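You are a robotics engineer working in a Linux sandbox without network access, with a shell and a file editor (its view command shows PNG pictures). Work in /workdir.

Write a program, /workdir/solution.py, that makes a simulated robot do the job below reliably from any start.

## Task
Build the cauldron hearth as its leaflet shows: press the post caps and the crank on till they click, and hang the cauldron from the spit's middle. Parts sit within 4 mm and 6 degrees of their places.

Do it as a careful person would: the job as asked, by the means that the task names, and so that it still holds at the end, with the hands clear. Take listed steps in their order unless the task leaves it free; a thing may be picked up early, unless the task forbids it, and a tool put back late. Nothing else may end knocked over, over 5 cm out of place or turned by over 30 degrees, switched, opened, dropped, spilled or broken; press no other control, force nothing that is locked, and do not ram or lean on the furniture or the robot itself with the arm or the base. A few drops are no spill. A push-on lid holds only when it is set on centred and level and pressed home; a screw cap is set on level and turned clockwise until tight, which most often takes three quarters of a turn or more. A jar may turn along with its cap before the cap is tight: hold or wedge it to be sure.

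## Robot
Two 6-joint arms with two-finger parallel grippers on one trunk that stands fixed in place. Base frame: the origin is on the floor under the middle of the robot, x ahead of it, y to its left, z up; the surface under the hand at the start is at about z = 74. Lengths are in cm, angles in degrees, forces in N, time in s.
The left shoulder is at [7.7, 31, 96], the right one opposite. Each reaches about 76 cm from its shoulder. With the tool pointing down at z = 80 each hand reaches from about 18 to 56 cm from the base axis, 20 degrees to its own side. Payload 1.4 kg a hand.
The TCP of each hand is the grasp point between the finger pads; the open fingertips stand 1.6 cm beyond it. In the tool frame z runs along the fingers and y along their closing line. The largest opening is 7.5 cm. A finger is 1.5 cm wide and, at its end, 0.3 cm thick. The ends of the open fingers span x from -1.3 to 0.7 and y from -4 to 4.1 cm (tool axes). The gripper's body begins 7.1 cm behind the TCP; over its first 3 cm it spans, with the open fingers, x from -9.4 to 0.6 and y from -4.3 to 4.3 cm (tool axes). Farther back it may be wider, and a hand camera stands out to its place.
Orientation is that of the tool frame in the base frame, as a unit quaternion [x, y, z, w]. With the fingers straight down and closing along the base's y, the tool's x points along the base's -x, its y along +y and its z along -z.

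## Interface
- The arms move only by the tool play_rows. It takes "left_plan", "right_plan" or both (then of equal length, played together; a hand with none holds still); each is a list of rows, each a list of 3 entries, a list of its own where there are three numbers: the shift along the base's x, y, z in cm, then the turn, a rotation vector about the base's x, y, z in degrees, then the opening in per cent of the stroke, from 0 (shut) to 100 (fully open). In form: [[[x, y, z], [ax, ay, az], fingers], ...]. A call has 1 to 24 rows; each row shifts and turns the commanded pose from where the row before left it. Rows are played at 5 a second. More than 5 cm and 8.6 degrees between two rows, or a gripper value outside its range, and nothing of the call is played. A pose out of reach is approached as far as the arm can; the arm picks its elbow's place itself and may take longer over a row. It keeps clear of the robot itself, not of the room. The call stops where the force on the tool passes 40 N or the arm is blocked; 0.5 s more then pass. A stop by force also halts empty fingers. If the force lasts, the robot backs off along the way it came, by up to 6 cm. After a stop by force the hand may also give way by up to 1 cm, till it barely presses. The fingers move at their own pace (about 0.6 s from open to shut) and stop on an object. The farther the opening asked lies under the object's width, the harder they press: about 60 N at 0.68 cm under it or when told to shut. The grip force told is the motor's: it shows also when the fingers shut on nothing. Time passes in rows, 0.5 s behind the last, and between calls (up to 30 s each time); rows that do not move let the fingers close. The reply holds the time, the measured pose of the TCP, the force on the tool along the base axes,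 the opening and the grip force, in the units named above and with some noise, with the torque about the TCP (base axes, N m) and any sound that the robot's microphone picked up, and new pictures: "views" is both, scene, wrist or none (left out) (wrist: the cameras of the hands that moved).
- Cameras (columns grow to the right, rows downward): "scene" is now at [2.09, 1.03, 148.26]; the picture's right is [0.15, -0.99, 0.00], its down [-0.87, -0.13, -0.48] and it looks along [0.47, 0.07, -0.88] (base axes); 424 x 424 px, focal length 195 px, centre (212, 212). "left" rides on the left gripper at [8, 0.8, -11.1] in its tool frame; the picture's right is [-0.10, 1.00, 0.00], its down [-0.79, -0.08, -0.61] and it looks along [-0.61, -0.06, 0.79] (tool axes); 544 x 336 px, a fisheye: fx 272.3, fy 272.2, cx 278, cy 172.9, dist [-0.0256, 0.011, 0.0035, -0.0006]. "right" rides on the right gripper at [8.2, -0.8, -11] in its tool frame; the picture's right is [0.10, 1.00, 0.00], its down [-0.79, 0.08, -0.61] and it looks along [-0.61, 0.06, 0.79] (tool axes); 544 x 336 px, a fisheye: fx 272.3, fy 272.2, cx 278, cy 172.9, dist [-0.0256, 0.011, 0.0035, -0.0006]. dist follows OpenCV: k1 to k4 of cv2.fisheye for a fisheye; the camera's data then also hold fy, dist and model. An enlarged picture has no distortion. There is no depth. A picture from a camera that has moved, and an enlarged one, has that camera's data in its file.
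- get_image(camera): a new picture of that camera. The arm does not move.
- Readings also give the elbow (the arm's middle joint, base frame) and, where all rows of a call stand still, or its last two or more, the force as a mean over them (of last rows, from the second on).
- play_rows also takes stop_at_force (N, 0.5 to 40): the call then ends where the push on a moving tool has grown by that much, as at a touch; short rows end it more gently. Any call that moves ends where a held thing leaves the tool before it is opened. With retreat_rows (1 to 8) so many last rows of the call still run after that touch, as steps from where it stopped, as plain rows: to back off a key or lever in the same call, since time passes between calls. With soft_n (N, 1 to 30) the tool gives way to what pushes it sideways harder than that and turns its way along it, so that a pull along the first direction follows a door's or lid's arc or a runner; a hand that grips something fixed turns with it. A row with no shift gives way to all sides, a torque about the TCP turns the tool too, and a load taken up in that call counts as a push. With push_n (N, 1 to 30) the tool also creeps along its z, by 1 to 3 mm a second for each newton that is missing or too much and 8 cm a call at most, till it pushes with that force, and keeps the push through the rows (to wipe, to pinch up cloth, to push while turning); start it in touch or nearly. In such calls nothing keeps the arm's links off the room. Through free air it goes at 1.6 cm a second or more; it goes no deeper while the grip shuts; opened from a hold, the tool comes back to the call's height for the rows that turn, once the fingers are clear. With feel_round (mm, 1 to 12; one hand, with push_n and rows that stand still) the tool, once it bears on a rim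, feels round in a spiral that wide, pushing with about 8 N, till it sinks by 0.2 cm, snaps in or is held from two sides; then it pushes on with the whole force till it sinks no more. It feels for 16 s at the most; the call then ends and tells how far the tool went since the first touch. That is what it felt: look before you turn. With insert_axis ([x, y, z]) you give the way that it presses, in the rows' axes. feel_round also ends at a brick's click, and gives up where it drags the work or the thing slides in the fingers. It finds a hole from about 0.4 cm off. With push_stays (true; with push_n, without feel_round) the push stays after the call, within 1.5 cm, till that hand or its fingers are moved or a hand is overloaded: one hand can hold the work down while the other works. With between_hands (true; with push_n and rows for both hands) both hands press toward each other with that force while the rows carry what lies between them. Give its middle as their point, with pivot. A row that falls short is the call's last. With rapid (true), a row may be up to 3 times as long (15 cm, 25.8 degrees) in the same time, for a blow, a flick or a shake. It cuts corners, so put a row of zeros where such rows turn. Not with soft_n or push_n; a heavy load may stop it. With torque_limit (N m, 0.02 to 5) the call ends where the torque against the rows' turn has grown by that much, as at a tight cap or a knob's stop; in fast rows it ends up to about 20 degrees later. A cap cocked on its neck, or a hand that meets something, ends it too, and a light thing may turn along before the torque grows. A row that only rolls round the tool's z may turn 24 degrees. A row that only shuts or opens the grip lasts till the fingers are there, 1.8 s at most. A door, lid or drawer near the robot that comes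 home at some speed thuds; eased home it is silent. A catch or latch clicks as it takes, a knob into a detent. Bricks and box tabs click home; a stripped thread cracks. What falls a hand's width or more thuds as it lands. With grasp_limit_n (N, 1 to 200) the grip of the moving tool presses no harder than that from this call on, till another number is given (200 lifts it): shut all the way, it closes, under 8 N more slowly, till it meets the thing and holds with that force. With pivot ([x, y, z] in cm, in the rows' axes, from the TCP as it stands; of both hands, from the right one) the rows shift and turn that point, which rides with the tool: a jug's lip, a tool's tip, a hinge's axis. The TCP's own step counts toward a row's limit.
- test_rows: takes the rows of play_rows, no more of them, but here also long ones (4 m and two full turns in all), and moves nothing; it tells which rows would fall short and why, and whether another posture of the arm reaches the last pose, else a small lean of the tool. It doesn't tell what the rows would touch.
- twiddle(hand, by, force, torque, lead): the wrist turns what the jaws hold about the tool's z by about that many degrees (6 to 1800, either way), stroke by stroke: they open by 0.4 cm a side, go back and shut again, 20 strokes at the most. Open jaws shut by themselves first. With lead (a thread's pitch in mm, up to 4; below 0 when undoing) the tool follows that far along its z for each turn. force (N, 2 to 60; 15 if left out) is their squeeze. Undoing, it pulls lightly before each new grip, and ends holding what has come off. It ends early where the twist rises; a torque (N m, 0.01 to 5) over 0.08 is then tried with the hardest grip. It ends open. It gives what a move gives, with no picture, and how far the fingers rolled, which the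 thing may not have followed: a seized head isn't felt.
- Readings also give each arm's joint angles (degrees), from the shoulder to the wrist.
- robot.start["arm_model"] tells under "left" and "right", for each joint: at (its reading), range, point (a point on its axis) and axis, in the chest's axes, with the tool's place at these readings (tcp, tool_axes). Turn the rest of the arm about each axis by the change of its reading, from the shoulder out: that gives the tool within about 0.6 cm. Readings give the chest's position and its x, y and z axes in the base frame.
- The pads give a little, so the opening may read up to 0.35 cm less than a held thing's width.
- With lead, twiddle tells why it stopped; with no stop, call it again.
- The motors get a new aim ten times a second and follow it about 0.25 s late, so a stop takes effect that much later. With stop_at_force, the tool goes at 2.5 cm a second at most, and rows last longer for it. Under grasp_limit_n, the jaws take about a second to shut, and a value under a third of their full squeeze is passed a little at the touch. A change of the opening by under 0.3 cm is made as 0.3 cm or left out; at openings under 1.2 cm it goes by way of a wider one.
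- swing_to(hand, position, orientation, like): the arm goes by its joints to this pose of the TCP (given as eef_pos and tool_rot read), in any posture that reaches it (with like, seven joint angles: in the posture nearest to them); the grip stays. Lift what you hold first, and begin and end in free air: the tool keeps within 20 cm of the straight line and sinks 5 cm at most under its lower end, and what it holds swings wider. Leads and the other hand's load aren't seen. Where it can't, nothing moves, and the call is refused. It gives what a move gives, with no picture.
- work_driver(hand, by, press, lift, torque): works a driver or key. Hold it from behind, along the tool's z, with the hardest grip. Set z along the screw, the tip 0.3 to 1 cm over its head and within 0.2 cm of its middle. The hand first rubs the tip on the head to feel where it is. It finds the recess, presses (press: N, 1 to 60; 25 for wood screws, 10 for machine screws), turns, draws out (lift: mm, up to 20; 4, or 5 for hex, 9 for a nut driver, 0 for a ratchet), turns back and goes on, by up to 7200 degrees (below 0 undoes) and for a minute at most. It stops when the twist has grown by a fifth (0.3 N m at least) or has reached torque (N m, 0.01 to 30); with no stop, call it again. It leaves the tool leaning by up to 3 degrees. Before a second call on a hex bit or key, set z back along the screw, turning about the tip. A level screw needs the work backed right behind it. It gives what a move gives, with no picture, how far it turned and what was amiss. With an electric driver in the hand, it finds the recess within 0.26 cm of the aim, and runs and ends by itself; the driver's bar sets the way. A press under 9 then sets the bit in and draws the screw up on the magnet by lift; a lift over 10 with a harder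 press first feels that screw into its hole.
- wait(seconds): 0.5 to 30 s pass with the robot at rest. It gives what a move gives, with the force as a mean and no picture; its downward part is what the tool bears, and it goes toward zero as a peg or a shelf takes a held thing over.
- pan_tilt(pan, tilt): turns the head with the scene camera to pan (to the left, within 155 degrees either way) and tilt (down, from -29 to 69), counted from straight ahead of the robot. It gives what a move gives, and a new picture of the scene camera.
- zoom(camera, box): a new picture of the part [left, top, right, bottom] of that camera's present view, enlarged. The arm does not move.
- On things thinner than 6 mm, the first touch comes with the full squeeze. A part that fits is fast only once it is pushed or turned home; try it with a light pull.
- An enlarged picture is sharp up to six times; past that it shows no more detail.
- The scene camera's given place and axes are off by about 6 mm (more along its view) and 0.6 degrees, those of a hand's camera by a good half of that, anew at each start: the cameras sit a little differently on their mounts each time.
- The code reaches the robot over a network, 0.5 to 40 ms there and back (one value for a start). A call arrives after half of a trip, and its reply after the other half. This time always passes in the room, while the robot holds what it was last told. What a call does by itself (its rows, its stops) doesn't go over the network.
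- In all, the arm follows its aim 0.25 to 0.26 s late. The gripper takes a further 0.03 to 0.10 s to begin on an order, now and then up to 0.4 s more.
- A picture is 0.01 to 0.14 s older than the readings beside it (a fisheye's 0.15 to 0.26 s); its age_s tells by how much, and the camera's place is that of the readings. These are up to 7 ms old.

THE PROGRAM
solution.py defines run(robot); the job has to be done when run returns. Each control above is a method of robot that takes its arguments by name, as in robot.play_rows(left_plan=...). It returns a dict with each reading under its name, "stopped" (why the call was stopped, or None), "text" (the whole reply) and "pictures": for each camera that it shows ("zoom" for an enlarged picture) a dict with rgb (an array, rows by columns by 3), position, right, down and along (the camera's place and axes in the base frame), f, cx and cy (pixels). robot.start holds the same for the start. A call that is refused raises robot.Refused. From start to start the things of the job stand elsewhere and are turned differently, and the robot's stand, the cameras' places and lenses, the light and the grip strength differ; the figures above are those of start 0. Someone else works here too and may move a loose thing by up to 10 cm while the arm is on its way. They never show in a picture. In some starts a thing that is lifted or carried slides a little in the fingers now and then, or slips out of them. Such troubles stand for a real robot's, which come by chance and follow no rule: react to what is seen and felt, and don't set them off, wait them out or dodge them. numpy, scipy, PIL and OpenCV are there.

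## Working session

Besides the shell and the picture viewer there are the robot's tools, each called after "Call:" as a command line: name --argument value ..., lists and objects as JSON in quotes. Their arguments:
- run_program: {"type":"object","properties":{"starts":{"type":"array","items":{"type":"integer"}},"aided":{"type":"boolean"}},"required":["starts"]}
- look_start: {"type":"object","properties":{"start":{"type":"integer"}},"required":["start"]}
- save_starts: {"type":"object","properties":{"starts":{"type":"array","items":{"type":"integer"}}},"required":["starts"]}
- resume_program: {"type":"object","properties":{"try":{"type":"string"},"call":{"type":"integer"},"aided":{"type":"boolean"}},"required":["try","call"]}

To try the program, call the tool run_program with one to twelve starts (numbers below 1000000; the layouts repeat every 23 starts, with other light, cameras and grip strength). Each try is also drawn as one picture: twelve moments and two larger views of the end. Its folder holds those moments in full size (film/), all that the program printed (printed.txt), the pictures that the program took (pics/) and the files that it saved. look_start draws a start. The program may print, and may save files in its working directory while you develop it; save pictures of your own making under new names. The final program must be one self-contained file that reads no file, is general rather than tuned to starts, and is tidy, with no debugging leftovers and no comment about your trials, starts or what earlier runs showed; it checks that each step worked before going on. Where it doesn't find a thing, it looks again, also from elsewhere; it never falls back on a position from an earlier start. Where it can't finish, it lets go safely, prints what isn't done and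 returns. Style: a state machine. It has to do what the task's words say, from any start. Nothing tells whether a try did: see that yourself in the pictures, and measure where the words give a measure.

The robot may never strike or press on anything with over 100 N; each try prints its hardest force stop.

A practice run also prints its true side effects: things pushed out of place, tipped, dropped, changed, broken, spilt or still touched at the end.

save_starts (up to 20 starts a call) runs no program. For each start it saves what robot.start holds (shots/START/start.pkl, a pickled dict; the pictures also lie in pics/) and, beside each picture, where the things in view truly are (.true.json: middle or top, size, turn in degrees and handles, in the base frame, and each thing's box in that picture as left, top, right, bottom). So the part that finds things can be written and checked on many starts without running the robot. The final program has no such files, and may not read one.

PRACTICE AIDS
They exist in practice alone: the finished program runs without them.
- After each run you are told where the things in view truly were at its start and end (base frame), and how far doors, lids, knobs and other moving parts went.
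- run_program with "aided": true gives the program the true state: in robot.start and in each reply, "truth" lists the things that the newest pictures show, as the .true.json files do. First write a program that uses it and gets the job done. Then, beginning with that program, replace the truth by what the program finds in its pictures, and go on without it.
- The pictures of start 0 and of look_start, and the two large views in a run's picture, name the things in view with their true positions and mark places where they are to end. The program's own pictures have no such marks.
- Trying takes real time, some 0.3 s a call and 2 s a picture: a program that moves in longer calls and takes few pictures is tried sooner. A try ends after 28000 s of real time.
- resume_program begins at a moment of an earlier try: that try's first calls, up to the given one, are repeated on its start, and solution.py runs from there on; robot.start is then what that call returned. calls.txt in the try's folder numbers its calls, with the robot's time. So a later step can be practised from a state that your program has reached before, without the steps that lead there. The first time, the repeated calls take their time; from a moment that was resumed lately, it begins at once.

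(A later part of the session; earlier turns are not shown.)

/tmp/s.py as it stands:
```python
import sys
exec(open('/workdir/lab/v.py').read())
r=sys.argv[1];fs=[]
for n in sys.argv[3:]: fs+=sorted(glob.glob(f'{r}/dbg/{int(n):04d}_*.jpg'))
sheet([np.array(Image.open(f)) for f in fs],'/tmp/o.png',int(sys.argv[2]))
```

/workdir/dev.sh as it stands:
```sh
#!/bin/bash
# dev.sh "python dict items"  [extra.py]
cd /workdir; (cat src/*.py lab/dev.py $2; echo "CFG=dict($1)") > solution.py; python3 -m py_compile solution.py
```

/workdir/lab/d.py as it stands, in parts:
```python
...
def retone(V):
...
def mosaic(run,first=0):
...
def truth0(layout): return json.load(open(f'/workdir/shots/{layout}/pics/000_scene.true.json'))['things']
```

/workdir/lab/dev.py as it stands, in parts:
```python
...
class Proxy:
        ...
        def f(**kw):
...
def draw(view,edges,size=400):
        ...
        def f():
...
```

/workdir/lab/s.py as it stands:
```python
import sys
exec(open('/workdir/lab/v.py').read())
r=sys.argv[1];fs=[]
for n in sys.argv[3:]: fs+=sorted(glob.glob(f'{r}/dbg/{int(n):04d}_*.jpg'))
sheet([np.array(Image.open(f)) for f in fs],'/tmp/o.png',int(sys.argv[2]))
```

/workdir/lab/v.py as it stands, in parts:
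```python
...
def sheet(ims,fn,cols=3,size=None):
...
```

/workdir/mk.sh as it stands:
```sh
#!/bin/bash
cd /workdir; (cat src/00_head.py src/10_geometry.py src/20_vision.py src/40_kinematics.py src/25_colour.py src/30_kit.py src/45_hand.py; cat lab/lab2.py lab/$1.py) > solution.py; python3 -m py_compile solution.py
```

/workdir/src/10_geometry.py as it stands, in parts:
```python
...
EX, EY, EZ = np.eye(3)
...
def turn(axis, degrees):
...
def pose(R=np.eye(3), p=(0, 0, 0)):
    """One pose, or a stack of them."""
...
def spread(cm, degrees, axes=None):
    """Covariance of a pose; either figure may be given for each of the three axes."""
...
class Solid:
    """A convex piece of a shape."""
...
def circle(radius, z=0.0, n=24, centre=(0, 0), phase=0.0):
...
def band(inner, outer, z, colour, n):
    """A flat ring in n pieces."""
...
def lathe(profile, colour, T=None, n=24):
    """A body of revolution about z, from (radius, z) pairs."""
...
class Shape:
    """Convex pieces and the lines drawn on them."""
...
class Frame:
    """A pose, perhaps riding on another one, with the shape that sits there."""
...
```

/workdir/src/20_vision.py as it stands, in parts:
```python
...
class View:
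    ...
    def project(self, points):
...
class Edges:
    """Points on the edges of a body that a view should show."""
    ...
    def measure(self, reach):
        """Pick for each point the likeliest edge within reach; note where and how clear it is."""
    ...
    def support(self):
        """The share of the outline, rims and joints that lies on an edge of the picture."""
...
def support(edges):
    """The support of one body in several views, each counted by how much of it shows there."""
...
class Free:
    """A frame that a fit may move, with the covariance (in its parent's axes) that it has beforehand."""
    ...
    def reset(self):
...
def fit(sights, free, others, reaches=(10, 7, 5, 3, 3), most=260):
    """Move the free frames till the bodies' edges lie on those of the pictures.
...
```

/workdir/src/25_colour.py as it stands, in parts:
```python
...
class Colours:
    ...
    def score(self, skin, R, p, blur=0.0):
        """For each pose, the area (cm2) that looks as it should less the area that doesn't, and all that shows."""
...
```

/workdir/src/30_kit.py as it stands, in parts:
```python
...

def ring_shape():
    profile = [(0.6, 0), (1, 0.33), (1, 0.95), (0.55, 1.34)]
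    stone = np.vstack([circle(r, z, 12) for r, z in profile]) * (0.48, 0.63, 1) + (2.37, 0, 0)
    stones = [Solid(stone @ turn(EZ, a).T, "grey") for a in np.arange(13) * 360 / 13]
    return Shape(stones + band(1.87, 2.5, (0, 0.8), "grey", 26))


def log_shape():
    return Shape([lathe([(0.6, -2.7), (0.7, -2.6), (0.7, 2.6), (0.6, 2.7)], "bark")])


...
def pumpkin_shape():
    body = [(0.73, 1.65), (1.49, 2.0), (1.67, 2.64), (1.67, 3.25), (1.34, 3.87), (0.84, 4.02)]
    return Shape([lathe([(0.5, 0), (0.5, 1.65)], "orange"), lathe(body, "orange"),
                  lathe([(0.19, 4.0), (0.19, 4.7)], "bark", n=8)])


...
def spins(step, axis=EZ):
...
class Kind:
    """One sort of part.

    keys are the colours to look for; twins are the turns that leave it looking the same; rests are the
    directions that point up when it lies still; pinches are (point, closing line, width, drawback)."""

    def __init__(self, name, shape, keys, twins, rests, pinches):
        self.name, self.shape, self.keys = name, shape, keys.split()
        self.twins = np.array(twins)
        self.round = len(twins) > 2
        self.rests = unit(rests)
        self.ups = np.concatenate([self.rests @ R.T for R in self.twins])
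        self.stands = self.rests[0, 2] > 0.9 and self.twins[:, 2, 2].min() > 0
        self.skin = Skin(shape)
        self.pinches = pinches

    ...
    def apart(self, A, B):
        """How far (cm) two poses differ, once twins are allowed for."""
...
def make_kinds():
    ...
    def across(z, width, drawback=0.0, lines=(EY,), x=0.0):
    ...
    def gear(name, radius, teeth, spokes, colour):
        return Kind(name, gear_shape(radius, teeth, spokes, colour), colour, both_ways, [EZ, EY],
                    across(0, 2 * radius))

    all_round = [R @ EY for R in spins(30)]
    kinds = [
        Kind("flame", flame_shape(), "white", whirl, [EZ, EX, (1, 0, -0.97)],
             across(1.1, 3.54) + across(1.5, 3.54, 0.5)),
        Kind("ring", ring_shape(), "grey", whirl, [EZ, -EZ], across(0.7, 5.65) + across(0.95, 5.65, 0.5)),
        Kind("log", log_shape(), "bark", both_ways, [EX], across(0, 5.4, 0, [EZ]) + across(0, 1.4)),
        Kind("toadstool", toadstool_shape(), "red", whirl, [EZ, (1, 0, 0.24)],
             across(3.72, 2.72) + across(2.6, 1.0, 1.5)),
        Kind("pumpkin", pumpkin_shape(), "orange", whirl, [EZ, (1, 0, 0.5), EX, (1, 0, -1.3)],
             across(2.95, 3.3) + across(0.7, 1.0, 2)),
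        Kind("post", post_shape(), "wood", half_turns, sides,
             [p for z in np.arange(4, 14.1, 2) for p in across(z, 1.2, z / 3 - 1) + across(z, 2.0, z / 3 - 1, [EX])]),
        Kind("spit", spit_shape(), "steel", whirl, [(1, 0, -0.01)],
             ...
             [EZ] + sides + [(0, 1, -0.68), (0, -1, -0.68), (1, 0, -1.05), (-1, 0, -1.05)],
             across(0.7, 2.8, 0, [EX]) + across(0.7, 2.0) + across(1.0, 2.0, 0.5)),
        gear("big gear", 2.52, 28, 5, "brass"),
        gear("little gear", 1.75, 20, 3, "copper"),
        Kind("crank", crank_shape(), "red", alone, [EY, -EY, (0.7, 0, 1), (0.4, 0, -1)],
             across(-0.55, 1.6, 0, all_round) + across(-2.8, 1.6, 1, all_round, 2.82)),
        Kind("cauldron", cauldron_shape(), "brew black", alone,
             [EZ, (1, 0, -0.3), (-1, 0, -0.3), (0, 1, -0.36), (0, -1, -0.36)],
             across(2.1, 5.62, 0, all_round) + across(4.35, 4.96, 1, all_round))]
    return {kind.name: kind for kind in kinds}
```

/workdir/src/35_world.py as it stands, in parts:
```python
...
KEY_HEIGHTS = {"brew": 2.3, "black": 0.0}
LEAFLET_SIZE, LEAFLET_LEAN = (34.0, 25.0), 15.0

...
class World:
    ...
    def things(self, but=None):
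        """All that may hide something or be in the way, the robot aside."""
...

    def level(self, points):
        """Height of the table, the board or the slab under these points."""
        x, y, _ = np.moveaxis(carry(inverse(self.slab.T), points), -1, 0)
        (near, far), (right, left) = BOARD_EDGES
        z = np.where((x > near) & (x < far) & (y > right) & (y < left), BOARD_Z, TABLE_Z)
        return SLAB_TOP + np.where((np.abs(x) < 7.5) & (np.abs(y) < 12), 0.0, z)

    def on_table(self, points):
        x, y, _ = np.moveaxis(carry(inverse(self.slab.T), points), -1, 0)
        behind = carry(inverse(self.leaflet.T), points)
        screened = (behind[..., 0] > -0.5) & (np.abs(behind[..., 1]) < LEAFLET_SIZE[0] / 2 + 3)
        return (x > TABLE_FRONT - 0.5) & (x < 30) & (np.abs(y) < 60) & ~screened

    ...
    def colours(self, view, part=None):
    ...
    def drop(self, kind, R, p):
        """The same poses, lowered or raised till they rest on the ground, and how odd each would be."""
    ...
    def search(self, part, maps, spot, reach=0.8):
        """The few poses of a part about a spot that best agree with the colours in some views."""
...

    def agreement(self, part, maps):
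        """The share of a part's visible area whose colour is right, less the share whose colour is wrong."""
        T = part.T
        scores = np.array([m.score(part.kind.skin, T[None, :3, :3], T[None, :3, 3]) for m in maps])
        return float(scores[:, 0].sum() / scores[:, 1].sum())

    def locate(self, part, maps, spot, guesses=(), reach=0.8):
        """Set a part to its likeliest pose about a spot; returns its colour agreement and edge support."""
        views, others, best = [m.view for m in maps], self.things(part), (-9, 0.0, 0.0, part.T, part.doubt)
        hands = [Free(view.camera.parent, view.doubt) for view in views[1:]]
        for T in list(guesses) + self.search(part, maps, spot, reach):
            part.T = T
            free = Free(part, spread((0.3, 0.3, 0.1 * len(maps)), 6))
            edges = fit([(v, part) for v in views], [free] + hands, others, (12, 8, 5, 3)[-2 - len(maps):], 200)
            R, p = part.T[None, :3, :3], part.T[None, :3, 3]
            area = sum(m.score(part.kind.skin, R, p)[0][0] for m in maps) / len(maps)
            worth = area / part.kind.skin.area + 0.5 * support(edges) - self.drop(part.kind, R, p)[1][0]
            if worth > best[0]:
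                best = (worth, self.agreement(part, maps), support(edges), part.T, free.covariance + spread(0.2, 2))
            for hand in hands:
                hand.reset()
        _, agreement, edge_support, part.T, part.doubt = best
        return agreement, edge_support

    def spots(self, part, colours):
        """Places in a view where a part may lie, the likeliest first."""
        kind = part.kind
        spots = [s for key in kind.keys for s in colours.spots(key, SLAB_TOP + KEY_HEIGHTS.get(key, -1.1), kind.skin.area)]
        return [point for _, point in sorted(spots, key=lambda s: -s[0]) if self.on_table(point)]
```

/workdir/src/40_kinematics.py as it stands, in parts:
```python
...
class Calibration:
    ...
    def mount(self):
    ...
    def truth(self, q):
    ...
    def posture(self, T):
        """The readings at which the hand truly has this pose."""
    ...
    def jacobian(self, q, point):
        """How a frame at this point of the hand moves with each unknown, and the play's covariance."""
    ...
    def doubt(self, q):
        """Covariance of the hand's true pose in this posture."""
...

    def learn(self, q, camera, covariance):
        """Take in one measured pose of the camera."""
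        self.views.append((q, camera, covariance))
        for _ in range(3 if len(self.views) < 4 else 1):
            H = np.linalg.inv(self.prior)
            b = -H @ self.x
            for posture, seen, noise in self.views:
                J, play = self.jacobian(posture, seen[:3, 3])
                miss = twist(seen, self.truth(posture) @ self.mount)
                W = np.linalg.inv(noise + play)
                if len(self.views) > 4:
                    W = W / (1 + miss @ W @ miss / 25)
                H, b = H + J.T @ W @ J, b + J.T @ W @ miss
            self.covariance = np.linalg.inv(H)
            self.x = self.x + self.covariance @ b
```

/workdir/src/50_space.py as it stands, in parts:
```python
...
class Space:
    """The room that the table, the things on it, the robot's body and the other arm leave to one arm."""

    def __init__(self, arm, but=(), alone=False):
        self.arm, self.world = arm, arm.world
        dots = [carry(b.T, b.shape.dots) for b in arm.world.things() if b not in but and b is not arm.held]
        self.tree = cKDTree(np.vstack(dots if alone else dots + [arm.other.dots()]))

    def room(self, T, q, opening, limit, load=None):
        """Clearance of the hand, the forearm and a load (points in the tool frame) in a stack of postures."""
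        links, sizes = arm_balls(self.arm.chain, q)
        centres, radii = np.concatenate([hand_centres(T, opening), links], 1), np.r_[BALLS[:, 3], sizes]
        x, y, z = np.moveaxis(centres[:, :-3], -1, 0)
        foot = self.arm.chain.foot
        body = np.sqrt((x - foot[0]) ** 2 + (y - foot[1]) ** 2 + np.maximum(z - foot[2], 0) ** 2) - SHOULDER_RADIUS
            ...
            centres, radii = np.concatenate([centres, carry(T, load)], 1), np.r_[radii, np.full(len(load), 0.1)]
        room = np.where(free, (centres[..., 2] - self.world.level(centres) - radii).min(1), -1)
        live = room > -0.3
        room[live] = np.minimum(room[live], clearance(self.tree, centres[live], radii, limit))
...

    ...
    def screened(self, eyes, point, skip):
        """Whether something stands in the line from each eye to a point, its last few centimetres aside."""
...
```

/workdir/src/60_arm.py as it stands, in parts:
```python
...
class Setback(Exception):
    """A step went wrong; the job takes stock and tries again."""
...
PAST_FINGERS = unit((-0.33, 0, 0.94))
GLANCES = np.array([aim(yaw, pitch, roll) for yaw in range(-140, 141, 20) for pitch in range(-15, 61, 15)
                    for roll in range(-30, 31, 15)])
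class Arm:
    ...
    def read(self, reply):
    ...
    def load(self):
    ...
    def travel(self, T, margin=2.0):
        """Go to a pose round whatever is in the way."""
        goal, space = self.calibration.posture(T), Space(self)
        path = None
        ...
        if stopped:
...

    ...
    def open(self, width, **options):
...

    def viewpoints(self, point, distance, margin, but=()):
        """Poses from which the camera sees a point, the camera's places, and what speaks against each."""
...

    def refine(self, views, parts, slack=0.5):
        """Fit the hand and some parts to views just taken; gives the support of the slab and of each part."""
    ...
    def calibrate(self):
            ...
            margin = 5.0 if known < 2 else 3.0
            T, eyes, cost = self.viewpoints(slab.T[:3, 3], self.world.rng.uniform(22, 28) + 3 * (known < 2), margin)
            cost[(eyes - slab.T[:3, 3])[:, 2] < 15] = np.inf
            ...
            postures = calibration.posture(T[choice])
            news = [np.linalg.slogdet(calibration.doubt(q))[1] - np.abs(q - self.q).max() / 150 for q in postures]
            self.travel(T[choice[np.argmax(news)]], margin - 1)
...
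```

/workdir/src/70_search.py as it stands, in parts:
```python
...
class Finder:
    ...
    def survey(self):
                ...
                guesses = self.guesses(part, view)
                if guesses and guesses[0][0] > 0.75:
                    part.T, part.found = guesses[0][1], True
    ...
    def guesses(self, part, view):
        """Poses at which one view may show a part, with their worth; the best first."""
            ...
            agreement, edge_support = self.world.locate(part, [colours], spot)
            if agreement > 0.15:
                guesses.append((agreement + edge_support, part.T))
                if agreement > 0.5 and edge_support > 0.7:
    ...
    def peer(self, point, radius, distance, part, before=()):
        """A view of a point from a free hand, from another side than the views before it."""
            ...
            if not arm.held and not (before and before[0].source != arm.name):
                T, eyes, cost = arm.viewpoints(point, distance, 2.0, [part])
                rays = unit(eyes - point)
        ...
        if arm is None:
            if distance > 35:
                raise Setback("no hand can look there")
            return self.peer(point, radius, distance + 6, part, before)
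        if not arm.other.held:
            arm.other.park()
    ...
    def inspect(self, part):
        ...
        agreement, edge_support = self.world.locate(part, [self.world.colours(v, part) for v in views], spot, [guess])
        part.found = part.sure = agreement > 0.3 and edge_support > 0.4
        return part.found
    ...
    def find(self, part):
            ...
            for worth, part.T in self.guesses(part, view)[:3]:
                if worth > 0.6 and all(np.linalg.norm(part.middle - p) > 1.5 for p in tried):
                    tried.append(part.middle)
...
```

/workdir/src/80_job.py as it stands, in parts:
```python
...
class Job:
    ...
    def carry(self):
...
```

```bash
cd /workdir && python3 - <<'E'
import re
def sub(fn,a,b,c=1):
    s=open(fn).read();assert a in s,(fn,a);open(fn,'w').write(s.replace(a,b,c))
W='src/35_world.py'
sub(W,'LEAFLET_SIZE, LEAFLET_LEAN = (34.0, 25.0), 15.0','LEAFLET_SIZE, LEAFLET_LEAN = (42.0, 30.5), 27.0')
s=open(W).read()
a=s.index('    def locate(self');b=s.index('    def spots(self')
s=s[:a]+'''    def locate(self, part, maps, spot, guesses=(), reach=0.8):
        """Set a part to its likeliest pose about a spot; returns its colour agreement and edge support."""
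        views, others = [m.view for m in maps], self.things(part)
        hands = [Free(view.camera.parent, view.doubt) for view in views[1:]]

        def settle(T):
            part.T = T
            free = Free(part, spread((0.3, 0.3, 0.1 * len(maps)), 6))
            edges = fit([(v, part) for v in views], [free] + hands, others, (12, 8, 5, 3)[-2 - len(maps):], 200)
            R, p = part.T[None, :3, :3], part.T[None, :3, 3]
            area, whole = np.sum([m.score(part.kind.skin, R, p) for m in maps], axis=0).ravel()
            backing = support(edges) * min(1, 1.5 * sum(map(len, edges)) / (sum(e.own for e in edges) + 1))
            worth = area / len(maps) / part.kind.skin.area + 0.5 * len(maps) * backing - self.drop(part.kind, R, p)[1][0]
            result = worth, area / whole, backing, part.T, free.covariance + spread(0.2, 2)
            for hand in hands:
                hand.reset()
            return result

        fits = [(-9, 0.0, 0.0, part.T, part.doubt)] + [settle(T) for T in [*guesses, *self.search(part, maps, spot, reach)]]
        _, _, backing, T, _ = max(fits, key=lambda f: f[0])
        fits += [settle(T @ pose(turn(EZ, a))) for a in part.kind.phases if backing > 0.2 and hands]
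        _, agreement, backing, part.T, part.doubt = max(fits, key=lambda f: f[0])
        vacant = all(np.linalg.norm(p.middle - part.middle) > 1.2 for p in self.parts if p.found and p is not part)
        return agreement, backing * (vacant and self.on_table(part.middle))

'''+s[b:]
a=s.index('    def agreement(self');b=s.index('    def locate(self')
s=s[:a]+s[b:]
s=s.replace('(np.abs(y) < 60)','(np.abs(y) < 56)')
open(W,'w').write(s)
Kf='src/30_kit.py'
sub(Kf,'def __init__(self, name, shape, keys, twins, rests, pinches):\n        self.name, self.shape, self.keys = name, shape, keys.split()','def __init__(self, name, shape, keys, twins, rests, pinches, phases=()):\n        self.name, self.shape, self.keys, self.phases = name, shape, keys.split(), phases')
sub(Kf,'pinches are (point, closing line, width, drawback)."""','pinches are (point, closing line, width, drawback);\n    phases are the turns about z that only its finer features tell apart."""')
sub(Kf,'across(0.7, 5.65) + across(0.95, 5.65, 0.5)),','across(0.7, 5.65) + across(0.95, 5.65, 0.5), (7, 14, 21)),')
sub(Kf,'across(4.35, 4.96, 1, all_round))]','across(4.35, 4.96, 1, all_round), range(20, 360, 20))]')
A='src/60_arm.py'
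s=open(A).read()
a=s.index('    def viewpoints(');b=s.index('    def refine(')
s=s[:a]+'''    def viewpoints(self, point, distances, margin, but=()):
        """Poses from which the camera sees a point, the camera's places, and what speaks against each."""
        eye = self.calibration.mount[:3, 3]
        T = np.vstack([pose(GLANCES, point - GLANCES @ (eye + d * PAST_FINGERS)) for d in distances])
        space, eyes = Space(self, alone=True, floor=self.world.headroom()), carry(T, eye)
        cost = space.cost(T, self.width, margin, self.load())
        live = np.isfinite(cost)
        cost[live] += 12 * Space(self, but, alone=True).screened(eyes[live], point, 1.5)
        cost[live] += np.abs(self.calibration.posture(T[live]) - self.q).max(1) / 100
        return T, eyes, cost + np.repeat(distances, len(GLANCES)) / 4

'''+s[b:]
s=s.replace("self.viewpoints(slab.T[:3, 3], self.world.rng.uniform(22, 28) + 3 * (known < 2), margin)","self.viewpoints(slab.T[:3, 3], [self.world.rng.uniform(22, 28) + 3 * (known < 2)], margin)")
s=s.replace("news = [np.linalg.slogdet(calibration.doubt(q))[1] - np.abs(q - self.q).max() / 150 for q in postures]","news = [calibration.novelty(q) - np.abs(q - self.q).max() / 150 for q in postures]")
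s=s.replace("goal, space = self.calibration.posture(T), Space(self)","goal, space = self.calibration.posture(T), Space(self, floor=self.world.headroom())")
open(A,'w').write(s)
sub('src/40_kinematics.py','    def learn(self','''    def novelty(self, q):
        """How much a view from this posture would teach."""
        J, play = self.jacobian(q, self.truth(q)[:3, 3])
        return np.linalg.slogdet(np.eye(6) + np.linalg.solve(play, J @ self.covariance @ J.T))[1]

    def learn(self''')
S='src/50_space.py'
sub(S,'''    def __init__(self, arm, but=(), alone=False):
        self.arm, self.world = arm, arm.world''','''    def __init__(self, arm, but=(), alone=False, floor=0.0):
        self.arm, self.world, self.floor = arm, arm.world, floor''')
sub(S,'(centres[..., 2] - self.world.level(centres) - radii).min(1), -1)\n        live = room > -0.3','(centres[..., 2] - self.world.level(centres) - radii).min(1) - self.floor, -9)\n        live = room > -0.3')
sub(W,'    def level(self, points):','''    def headroom(self):
        """How high the parts may stand whose places aren't known."""
        return max([np.ptp(p.shape.points[:, 2]) for p in self.parts if not p.found], default=0.0)

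    def level(self, points):''')
F='src/70_search.py'
sub(F,"arm.viewpoints(point, distance, 2.0, [part])","arm.viewpoints(point, distance + np.array([0, 4, 9, 15]), 2.0, [part])")
sub(F,'''            if distance > 35:
                raise Setback("no hand can look there")
            return self.peer(point, radius, distance + 6, part, before)
''','''            raise Setback("no hand can look there")
''')
sub(F,"part.found = part.sure = agreement > 0.3 and edge_support > 0.4","part.found = part.sure = edge_support > 0.35 and agreement + 2 * edge_support > 1.2")
sub(F,'''            if agreement > 0.15:
                guesses.append((agreement + edge_support, part.T))''','''            if agreement > 0.1 and edge_support > 0.3:
                guesses.append((agreement + 2 * edge_support, part.T))''')
sub(F,"guesses[0][0] > 0.75","guesses[0][0] > 1.2")
sub(F,"if worth > 0.6 and","if worth > 1.1 and")
open('lab/ed.py','w').write('''def sub(fn,a,b,c=1):
    fn=[f for f in __import__('glob').glob('/workdir/src/*.py') if fn in f][0] if '/' not in fn else fn
    s=open(fn).read();assert a in s,(fn,a);open(fn,'w').write(s.replace(a,b,c))
def cut(fn,a,b,new):
    fn=[f for f in __import__('glob').glob('/workdir/src/*.py') if fn in f][0] if '/' not in fn else fn
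    s=open(fn).read();i=s.index(a);j=s.index(b,i) if b else len(s);open(fn,'w').write(s[:i]+new+s[j:])
''')
E
cat > /tmp/a.py <<'E'
exec(open('/workdir/lab/d.py').read())
import time
ims=[]
for n in (74,346,357,58):
    w,part,V,spot,t,off=load(f'/workdir/runs/016_start3/loc/{n:04d}.pkl',None,K);retone(V);t0=time.time()
    r=w.locate(part,[w.colours(v,part) for v in V],spot);print(n,r,part.middle+off-t['centre'],time.time()-t0)
    if n!=357: 
      for v in V:
        e=Edges(v,part,[],600);e.measure(5);ims.append(draw(v,[e],2,True,10))
sheet(ims,'/tmp/o.png',3,520)
E
python3 /tmp/a.py
```

```text
74 (np.float64(0.06752573694646262), np.float64(0.7314846048407021)) [-0.05  0.11 -0.14] 1.4474549293518066
346 (np.float64(0.8675663738765949), np.float64(0.3445902953193787)) [-0.17  0.32  0.02] 0.6498913764953613
357 (np.float64(0.8989953973800451), np.float64(0.3046806280546855)) [-0.22  0.32  0.03] 0.6318202018737793
58 (np.float64(0.7376476105995055), np.float64(0.5950971784733341)) [-0.3  -0.1  -0.04] 0.42835140228271484
```

View /tmp/o.png

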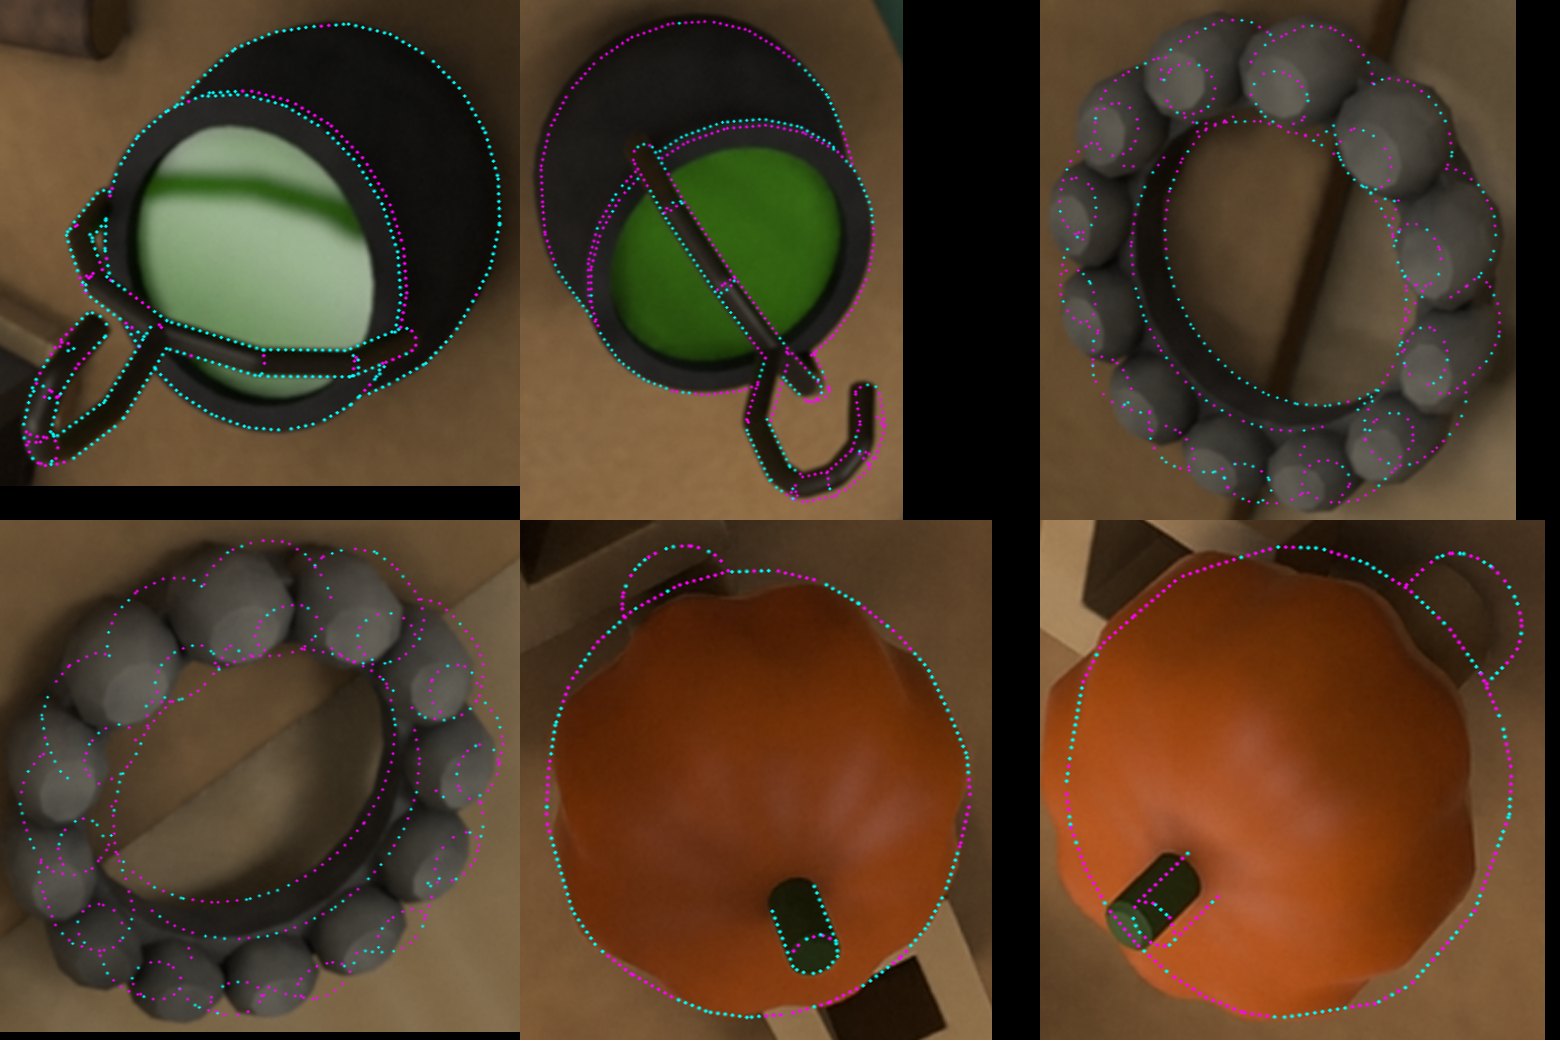

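```bash
cd /workdir && cat > /tmp/a.py <<'E'
exec(open('/workdir/lab/d.py').read())
def mk(x):
    profile = [(x[3], 0), (1, x[4]), (1, x[5]), (x[6], x[7])]
    stone = np.vstack([circle(r, z, 12) for r, z in profile]) * (x[0], x[1], 1) + (x[2], 0, 0)
    return Shape([Solid(stone @ turn(EZ, a).T, "grey") for a in np.arange(12) * 30] + band(x[8], 2.5, (0, x[9]), "grey", 24))
x=np.array([.5,.66,2.37,.6,.33,.95,.5,1.34,1.87,.8])
S=[]
for n in (346,357):
    w,part,V,spot,t,off=load(f'/workdir/runs/016_start3/loc/{n:04d}.pkl',None,K);retone(V);part.shape=mk(x);T0=part.T
    for v in V:
        best=[]
        for a in range(0,30,5):
            part.T=T0@pose(turn(EZ,a));f=Free(part,spread(.3,6));e=fit([(v,part)],[f],[],(12,8,5,3,3),400);best.append((support(e),part.T))
        s,T=max(best,key=lambda b:b[0]);print(n,s);S.append((v,Frame(T,None,part.shape)))
def ev(x):
    sh=mk(x);r=[]
    for v,b in S:
        T=b.T;b.shape=sh;e=fit([(v,b)],[Free(b,spread(.3,4))],[],(4,3),500);r.append(support(e));b.T=T
    return np.mean(r)
best=ev(x);print(best)
for st in (.06,.04,.02):
    for i in range(len(x)):
        for d in (st,-st):
            y=x.copy();y[i]+=d*(2 if i in(3,4,5,6,9) else 1);s=ev(y)
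            if s>best: best,x=s,y;break
    print(best,x)
ims=[]
for v,b in S[:2]:
    b.shape=mk(x);e=fit([(v,b)],[Free(b,spread(.3,4))],[],(4,3),600);ims.append(draw(v,e,2,True,10))
v=mosaic('/workdir/runs/013_start31');t=[t for t in truth0(8) if 'pumpkin' in t['name']][0];u=v.project(np.array(t['centre'])).astype(int);ims.append(v.rgb[u[1]-35:u[1]+35,u[0]-35:u[0]+35])
sheet(ims,'/tmp/o.png',3,480)
E
python3 /tmp/a.py
```

```text
346 0.730067886809142
346 0.7466601856405831
357 0.7335638376561225
357 0.6977760994058849
0.7378087808972527
0.8086123357184964 [0.5  0.6  2.37 0.72 0.45 0.95 0.5  1.34 1.87 0.68]
0.8318254365522899 [0.5  0.6  2.37 0.72 0.45 1.03 0.5  1.34 1.87 0.6 ]
0.85061517325146 [0.48 0.6  2.37 0.68 0.41 1.03 0.54 1.34 1.87 0.6 ]
```

View /tmp/o.png

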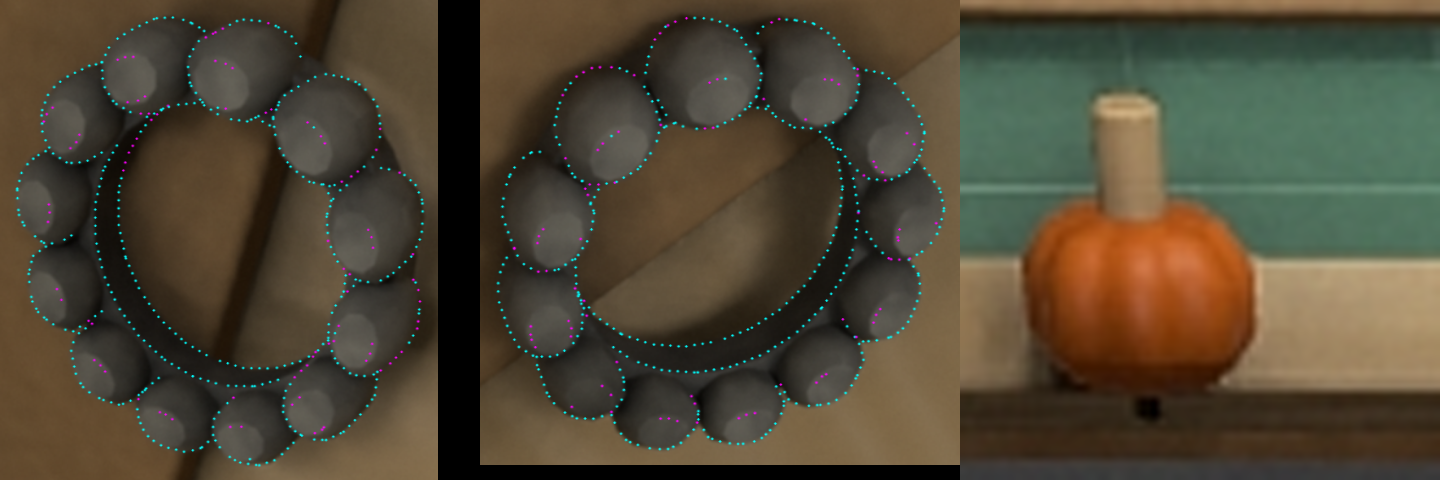

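```bash
cd /workdir && python3 - <<'E'
exec(open('lab/ed.py').read())
cut('30_kit','def ring_shape','def log_shape','''def ring_shape():
    profile = [(0.68, 0), (1, 0.41), (1, 1.03), (0.54, 1.34)]
    stone = np.vstack([circle(r, z, 12) for r, z in profile]) * (0.49, 0.61, 1) + (2.37, 0, 0)
    return Shape([Solid(stone @ R.T, "grey") for R in spins(30)] + band(1.87, 2.5, (0, 0.62), "grey", 24))


''')
sub('30_kit','(7, 14, 21)','(8, 15, 22)')
sub('30_kit','lathe([(0.5, 0), (0.5, 1.65)], "orange")','lathe([(0.5, 0), (0.5, 1.65)], "holder")')
sub('30_kit','(0.19, 4.7)], "bark"','(0.19, 4.7)], "black"')
E
./dev.sh "v=1"
```

```text
(no output)
```

Call:
run_program --starts '[3]' --aided true

```text
start 3: the program ran to its end; ended at 752 s after 456 calls; force stops 0; side effects: hs post1 is still touched; picture: runs/017_start3/film.png
truly, at the start (base frame, cm): flame light middle [54.4, 20.9, 76.8], turned -25.0 degrees; fire ring middle [29.8, 44.9, 75.6], turned 95.0 degrees; forked post middle [51.1, 42.0, 83.0], turned -90.0 degrees; forked post middle [51.1, 36.2, 83.0], turned 0.0 degrees; spit bar middle [39.8, -18.0, 76.5], turned -90.0 degrees; big spit gear middle [50.3, -11.9, 77.4], turned 180.0 degrees; little spit gear middle [50.3, -6.4, 76.6], turned 180.0 degrees; hook cauldron middle [29.7, 29.2, 79.9], turned -87.0 degrees; fire log middle [29.5, 21.5, 75.6], turned 178.0 degrees; fire log middle [29.5, 12.0, 75.6], turned 178.0 degrees; fire log middle [29.5, 2.5, 75.6], turned 178.0 degrees; little pumpkin middle [30.4, -9.9, 77.2], turned -91.0 degrees; little toadstool middle [39.1, -14.2, 77.4], turned 7.0 degrees; post cap middle [54.6, 49.5, 75.1], turned 95.0 degrees; post cap middle [54.7, 37.6, 76.0], turned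 114.0 degrees; spit crank middle [42.2, -9.0, 75.7], turned 0.0 degrees
truly, at the end (base frame, cm): flame light middle [46.1, 11.9, 78.4], turned -48.0 degrees; fire ring middle [46.2, 11.9, 77.8], turned -45.0 degrees; forked post middle [51.1, 42.0, 83.0], turned -90.0 degrees; forked post middle [46.4, 19.5, 85.2], turned -90.0 degrees; spit bar middle [39.8, -18.0, 76.5], turned -90.0 degrees; big spit gear middle [50.3, -11.9, 77.4], turned 180.0 degrees; little spit gear middle [50.3, -6.4, 76.6], turned 180.0 degrees; hook cauldron middle [29.7, 29.3, 79.9], turned -88.0 degrees; fire log middle [39.6, 18.1, 77.8], turned 142.0 degrees; fire log middle [38.2, 18.5, 77.8], turned 1.0 degrees; fire log middle [38.9, 18.1, 78.9], turned 1.0 degrees; little pumpkin middle [38.9, 3.0, 77.8], turned -69.0 degrees; little toadstool middle [38.5, 9.0, 78.0], turned 0.0 degrees; post cap middle [54.6, 49.5, 75.1], turned 95.0 degrees; spit crank middle [42.2, -9.0, 75.7], turned 0.0 degrees; hearth slab middle [43.3, 12.0, 77.2], turned -90.0 degrees
56 inspect cap False [-0.23  0.18] [ 47.1 -41.6  75. ] est-true [ -7.14 -78.57  -1.05] tilt 134.2/0
67 inspect cap False [-0.18  0.21] [ 47.1 -41.5  75.1] est-true [ -7.14 -78.54  -0.92] tilt 135.4/0
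72 inspect cap False [-0.39  0.15] [ 55.1 -26.6  75. ] est-true [  0.83 -63.59  -0.98] tilt 133.9/0
140 placed flame [-0.07  0.06 -0.01] [ 0.2 -0.  -0. ] est-true [-0.07  0.05  0.09] tilt 0.2/0 168s
178 placed ring [-0.1   0.06  0.29] [-0.  -0.1  0. ] est-true [-0.2   0.15  0.26] tilt 0.1/0 208s
214 placed log [-0.5  -0.34 -0.15] [-0.2  0.   0.5] est-true [ 0.12  0.02 -0.15] tilt 90.2/90 238s
249 placed log [-0.09  0.02  0.04] [-0.6  0.  -0. ] est-true [-0.08  0.09  0.04] tilt 90.6/90 268s
282 placed log [ 0.02 -0.37 -0.05] [-0.3  0.   0.5] est-true [-0.07  0.09  0.06] tilt 90.3/90 299s
349 placed toadstool [0.05 0.09 0.03] [-0.1 -0.3  0. ] est-true [0.03 0.11 0.03] tilt 0.3/0 380s
390 placed pumpkin [ 0.15 -0.13 -0.08] [-0.7 -1.   0. ] est-true [ 0.09 -0.09 -0.03] tilt 1.2/0 415s
setback: the post doesn't go in
456 end 488s
```

```bash
cd /workdir && awk '$1>=95' runs/017_start3/full.txt | grep -v '  guess' | awk '$1<=215' | cut -c1-150
```

```text
95 inspect cauldron True [0.27 0.51] [29.3 28.7 79.9] est-true [0.06 0.1  0.04] tilt 2.6/0
99 inspect ring True [0.85 0.82] [29.2 44.5 76.1] est-true [-0.14  0.2   0.52] tilt 0.9/0
104 inspect cap True [0.67 0.82] [54.4 49.1 75.1] est-true [ 0.26  0.19 -0.02] tilt 1.2/0
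104 - inspect 70s
104 - choose 0s
104 plan flame left w 3.54 pad [-0.1  0.   1.8] z [ 0.3 -0.1 -0.9] off 4.50
108   see flame [0.94 0.84] hand [-0.01  0.02  0.02] part [0.05 0.08 0.01] [ 0.4  0.6 -0. ] est-true [ 0.13 -0.04 -0.04] tilt 0.5/0
110   see flame [0.94 0.81] hand [ 0.   -0.11  0.01] part [-0.01  0.    0.01] [ 0.1  0.3 -0.1] est-true [ 0.14 -0.04 -0.03] tilt 0.8/0
115 - pick 17s
116   see flame [1.   0.83] hand [-0.05 -0.   -0.05] part [-0.12  0.01  0.01] [-0.3 -0.3 -0.7] est-true [ 0.16 -0.11 -0.02] tilt 1.1/1
117 - carry 3s
119   see flame [0.82 0.74] hand [ 0.05  0.1  -0.06] part [ 0.01 -0.   -0.01] [-0.   0.4  0.3] est-true [ 0.11 -0.04 -0.1 ] tilt 0.7/1
120    at [ 0.16 -0.1   2.16] [-0.4 -0.6  0. ] F [0.4 0.1 0.2] w 3.47
122   see flame [0.83 0.79] hand [ 0.04 -0.04 -0.03] part [-0.    0.02 -0.  ] [-0.3 -0.3  0.2] est-true [ 0.17 -0.14 -0.17] tilt 1.2/2
123    at [-0.01 -0.04  0.89] [ 0.2 -0.1 -0. ] F [-1.   0.4  0.3] w 3.47
124   see flame [0.88 0.82] hand [-0.04 -0.03  0.04] part [ 0.02 -0.01 -0.02] [ 0.2 -0.2 -0.1] est-true [ 0.12 -0.06 -0.06] tilt 0.2/1
125    at [ 0.01 -0.03  0.97] [-0.2 -0.3  0. ] F [-1.1  0.5 -0. ] w 3.47
126   see flame [0.88 0.82] hand [-0.02 -0.06  0.  ] part [ 0.   -0.   -0.01] [ 0.  -0.  -0.2] est-true [ 0.07 -0.09 -0.12] tilt 0.4/1
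127    at [-0.01 -0.03  1.06] [-0.1 -0.1  0. ] F [-0.9  0.2 -0. ] w 3.47
128    at [ 0.01 -0.07  0.79] [-0.1  0.2  0. ] F [-1.4  0.3  0. ] w 3.47
129    at [-0.03 -0.05  0.68] [-0.   0.3 -0. ] F [-1.1  0.8  0.2] w 3.47
130    at [-0.11 -0.    0.46] [ 0.2  0.7 -0. ] F [-0.7  0.4  0.1] w 3.47
131    at [-0.01 -0.02  0.47] [ 0.1  0.4 -0. ] F [ 0.3 -0.3  0.3] w 3.47
132    at [ 0.03 -0.05  0.34] [ 0.1  0.4 -0. ] F [-0.8  0.6  0.4] w 3.47
133    at [ 0.06 -0.09  0.32] [-0.   0.3 -0. ] F [0.2 0.1 0.8] w 3.47
134   see flame [0.93 0.8 ] hand [-0.02 -0.    0.02] part [ 0.01 -0.   -0.01] [ 0.  -0.4 -0.1] est-true [ 0.03 -0.08 -0.05] tilt 0.2/0
135    at [-0.11  0.05  0.04] [ 0.5  0.6 -0. ] F [-1.3  0.7  0.3] w 3.47
135 - insert 15s
136    at [-0.06  0.05  0.  ] [ 0.4  0.5 -0. ] F [-1.4  0.8  2.3] w 3.47
136 - push 1s
137    at [-0.04  0.06  0.1 ] [ 0.4  0.7 -0. ] F [-0.6  0.  -0.3] w 3.47
138    at [-0.05  0.05  0.08] [ 0.5  1.  -0. ] F [-1.   0.2  0.1] w 4.25
139 - release 2s
140   see flame [0.91 0.95] hand [-0.02 -0.06 -0.04] part [-0.03  0.01 -0.09] [-0.3 -1.  -0.7] est-true [-0.07  0.05  0.09] tilt 0.2/0
140 placed flame [-0.07  0.06 -0.01] [ 0.2 -0.  -0. ] est-true [-0.07  0.05  0.09] tilt 0.2/0 168s
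140 - choose 0s
140 plan ring left w 5.65 pad [-0.1  0.   1.3] z [-0.1  0.3 -0.9] off 3.00
144   see ring [0.   0.84] hand [-0.03  0.01  0.01] part [ 0.08 -0.03 -0.07] [-0.1  0.1  0. ] est-true [-0.06  0.17  0.45] tilt 0.9/0
146   see ring [0.   0.84] hand [-0.01  0.01  0.02] part [ 0.01 -0.01 -0.02] [ 0.1 -0.   0. ] est-true [-0.05  0.16  0.42] tilt 1.0/0
151 - pick 14s
152   see ring [0.   0.84] hand [0. 0. 0.] part [-0.02  0.04  0.07] [-0.2  0.1 -0. ] est-true [-0.04  0.14  0.41] tilt 1.2/1
154 - carry 5s
156   see ring [0.87 0.79] hand [ 0.    0.1  -0.02] part [ 0.02  0.01 -0.03] [-0.   0.   0.1] est-true [-0.13  0.14  0.18] tilt 0.3/0
157    at [ 0.19 -0.04  2.86] [ 0.1 -0.5 -0. ] F [ 0.2 -0.4  0.2] w 5.55
158   see ring [0.9  0.84] hand [ 0.06  0.04 -0.  ] part [-0.01 -0.01  0.02] [ 0.   0.1 -0. ] est-true [-0.15  0.18  0.22] tilt 0.5/0
159    at [ 0.02 -0.05  2.08] [-0.1  0.1  0. ] F [0.2 0.  0.2] w 5.55
160   see ring [0.9  0.85] hand [-0.01 -0.02 -0.  ] part [ 0.  0. -0.] [-0.1 -0.  -0. ] est-true [-0.19  0.12  0.25] tilt 0.1/0
161    at [-0.1   0.01  1.88] [-0.1 -0.   0. ] F [ 0.9 -0.4 -0.1] w 5.55
162   see ring [0.89 0.84] hand [ 0.   -0.03 -0.01] part [ 0.  0. -0.] [ 0.  0. -0.] est-true [-0.2   0.17  0.24] tilt 0.2/0
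163    at [-0.    0.01  1.85] [-0.2  0.   0. ] F [-1.4  0.5 -0.6] w 5.55
164    at [-0.02 -0.03  1.66] [-0.1  0.1  0. ] F [-0.6  0.4  0.1] w 5.55
165    at [-0.06 -0.02  1.57] [ 0.   0.3 -0. ] F [ 0.1 -0.1 -0. ] w 5.55
166    at [-0.07 -0.02  1.47] [ 0.   0.3 -0. ] F [ 0.1 -0.   0.1] w 5.55
167    at [-0.07 -0.02  1.45] [ 0.   0.3 -0. ] F [-0.9  0.4  0.9] w 5.55
168   see ring [0.89 0.82] hand [ 0.   -0.02  0.02] part [ 0.01  0.   -0.01] [ 0.1 -0.   0. ] est-true [-0.18  0.16  0.24] tilt 0.4/1
169    at [-0.2   0.16  0.84] [ 0.7  0.6 -0. ] F [-1.4  0.5 -0.5] w 5.55
169 - insert 13s
170    at [-0.09  0.13  0.61] [ 0.5  0.3 -0. ] F [-0.9  0.2  0.4] w 5.55
171    at [-0.09  0.12  0.32] [ 0.6  0.4 -0. ] F [-0.4  0.3 -0. ] w 5.55
172    at [-0.09  0.12  0.28] [ 0.6  0.4 -0. ] F [-0.   0.3  3.4] w 5.55
173    at [-0.03  0.14  0.25] [ 0.5  0.2 -0. ] F [-1.3  0.8  5.9] w 5.55
174    at [-0.06  0.07  0.16] [ 0.4  0.4 -0. ] F [-2.1  1.5  8. ] w 5.55
174 - push 5s
175    at [-0.09  0.05  0.25] [ 0.5  0.2 -0. ] F [-0.2  0.4  0.8] w 5.55
176    at [-0.08  0.06  0.24] [ 0.5  0.2 -0. ] F [-0.3  0.2  0.4] w 6.35
177 - release 2s
178   see ring [0.93 0.75] hand [-0.04 -0.06 -0.02] part [-0.02  0.01  0.05] [-0.5 -0.3  0. ] est-true [-0.2   0.15  0.26] tilt 0.1/0
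178 placed ring [-0.1   0.06  0.29] [-0.  -0.1  0. ] est-true [-0.2   0.15  0.26] tilt 0.1/0 208s
178 - choose 0s
178 plan log left w 5.40 pad [ 0.2 -0.3  0. ] z [ 0.1  0.  -1. ] off 3.00
181   see log [0.89 0.83] hand [ 0.01 -0.01 -0.01] part [-0.08  0.09  0.07] [-1.3 -0.1  1.4] est-true [-0.05  0.12  0.07] tilt 91.3/90
183   see log [0.88 0.98] hand [0.03 0.01 0.05] part [ 0.02 -0.01 -0.03] [ 0.9 -4.3 -0.3] est-true [-0.04  0.11  0.04] tilt 91.4/90
189 - pick 11s
190   see log [0.87 0.98] hand [ 0.07  0.   -0.05] part [0.04 0.04 0.09] [-0.9 -0.1 -0.2] est-true [ 0.06  0.14 -0.08] tilt 90.0/90
191 - carry 3s
193   see log [0.85 0.96] hand [ 0.02 -0.03  0.01] part [ 0.01  0.01 -0.02] [ 0.3 -0.4  0.2] est-true [ 0.14  0.12 -0.11] tilt 90.0/91
194    at [-0.03  0.04  3.31] [ 0.2 -0.  -0.4] F [ 0.2 -0.4  0.3] w 5.30
195   see log [0.85 0.97] hand [-0.03  0.02  0.02] part [-0.01 -0.    0.02] [-0.1 -0.3 -0. ] est-true [ 0.08  0.12 -0.09] tilt 89.8/91
196    at [-0.05  0.01  2.35] [-0.   0.   0.1] F [-0.6  0.2  0.5] w 5.30
197   see log [0.86 0.97] hand [-0.01  0.01  0.02] part [ 0.01  0.   -0.01] [-0.1 -0.3 -0. ] est-true [ 0.06  0.09 -0.12] tilt 90.0/90
198    at [-0.09  0.05  2.34] [ 0.  -0.   0.2] F [-0.4  0.3  0.2] w 5.30
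199   see log [0.84 0.97] hand [-0.01 -0.01 -0.03] part [ 0.    0.   -0.01] [-0.1 -0.3 -0. ] est-true [ 0.03  0.1  -0.09] tilt 89.9/91
200    at [0.   0.   2.38] [-0.1  0.  -0.2] F [-0.9  0.2  0. ] w 5.30
201    at [ 0.   -0.08  2.23] [-0.1  0.   0.2] F [0.  0.1 0.5] w 5.30
202    at [ 0.08 -0.09  2.14] [-0.1  0.   0.2] F [-0.4 -0.1  0.4] w 5.30
203    at [ 0.19 -0.13  2.06] [-0.2  0.   0.2] F [-0.4  0.   0.6] w 5.30
204   see log [0.85 0.97] hand [0.   0.   0.02] part [ 0. -0. -0.] [-0.1 -0.3 -0.1] est-true [ 0.01  0.13 -0.12] tilt 90.2/90
205    at [-0.17 -0.15  1.48] [-0.   0.   0.1] F [-1.2  0.4 -0.5] w 5.30
205 - insert 11s
206    at [-0.01 -0.21  1.06] [-0.1  0.   0.1] F [-1.  0. -0.] w 5.30
207    at [ 0.19 -0.24  0.74] [-0.1  0.   0.1] F [0.1 0.1 0.2] w 5.30
208    at [ 0.09 -0.21  0.38] [-0.3  0.   0.1] F [-0.2 -0.1  0.2] w 5.30
209    at [ 0.21 -0.22  0.12] [-0.3  0.   0.1] F [ 0.3 -0.   0.6] w 5.30
210    at [ 0.14 -0.2  -0.15] [-0.4  0.   0.1] F [-0.2 -0.2  0.9] w 5.30
210 - push 3s
211    at [ 0.14 -0.25 -0.15] [-0.4  0.   0.1] F [-1.2  0.4  0.1] w 5.30
212    at [ 0.14 -0.29 -0.14] [-0.6  0.   0.1] F [-0.7  0.3  0. ] w 6.11
213 - release 2s
214   see log [0.88 0.88] hand [ 0.04  0.08 -0.07] part [-0.64 -0.05 -0.02] [0.4 0.2 0.4] est-true [ 0.12  0.02 -0.15] tilt 90.2/90
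214 placed log [-0.5  -0.34 -0.15] [-0.2  0.   0.5] est-true [ 0.12  0.02 -0.15] tilt 90.2/90 238s
214 - choose 0s
214 plan log left w 5.40 pad [-0.1  0.3 -0. ] z [ 0.1 -0.  -1. ] off 3.00
```

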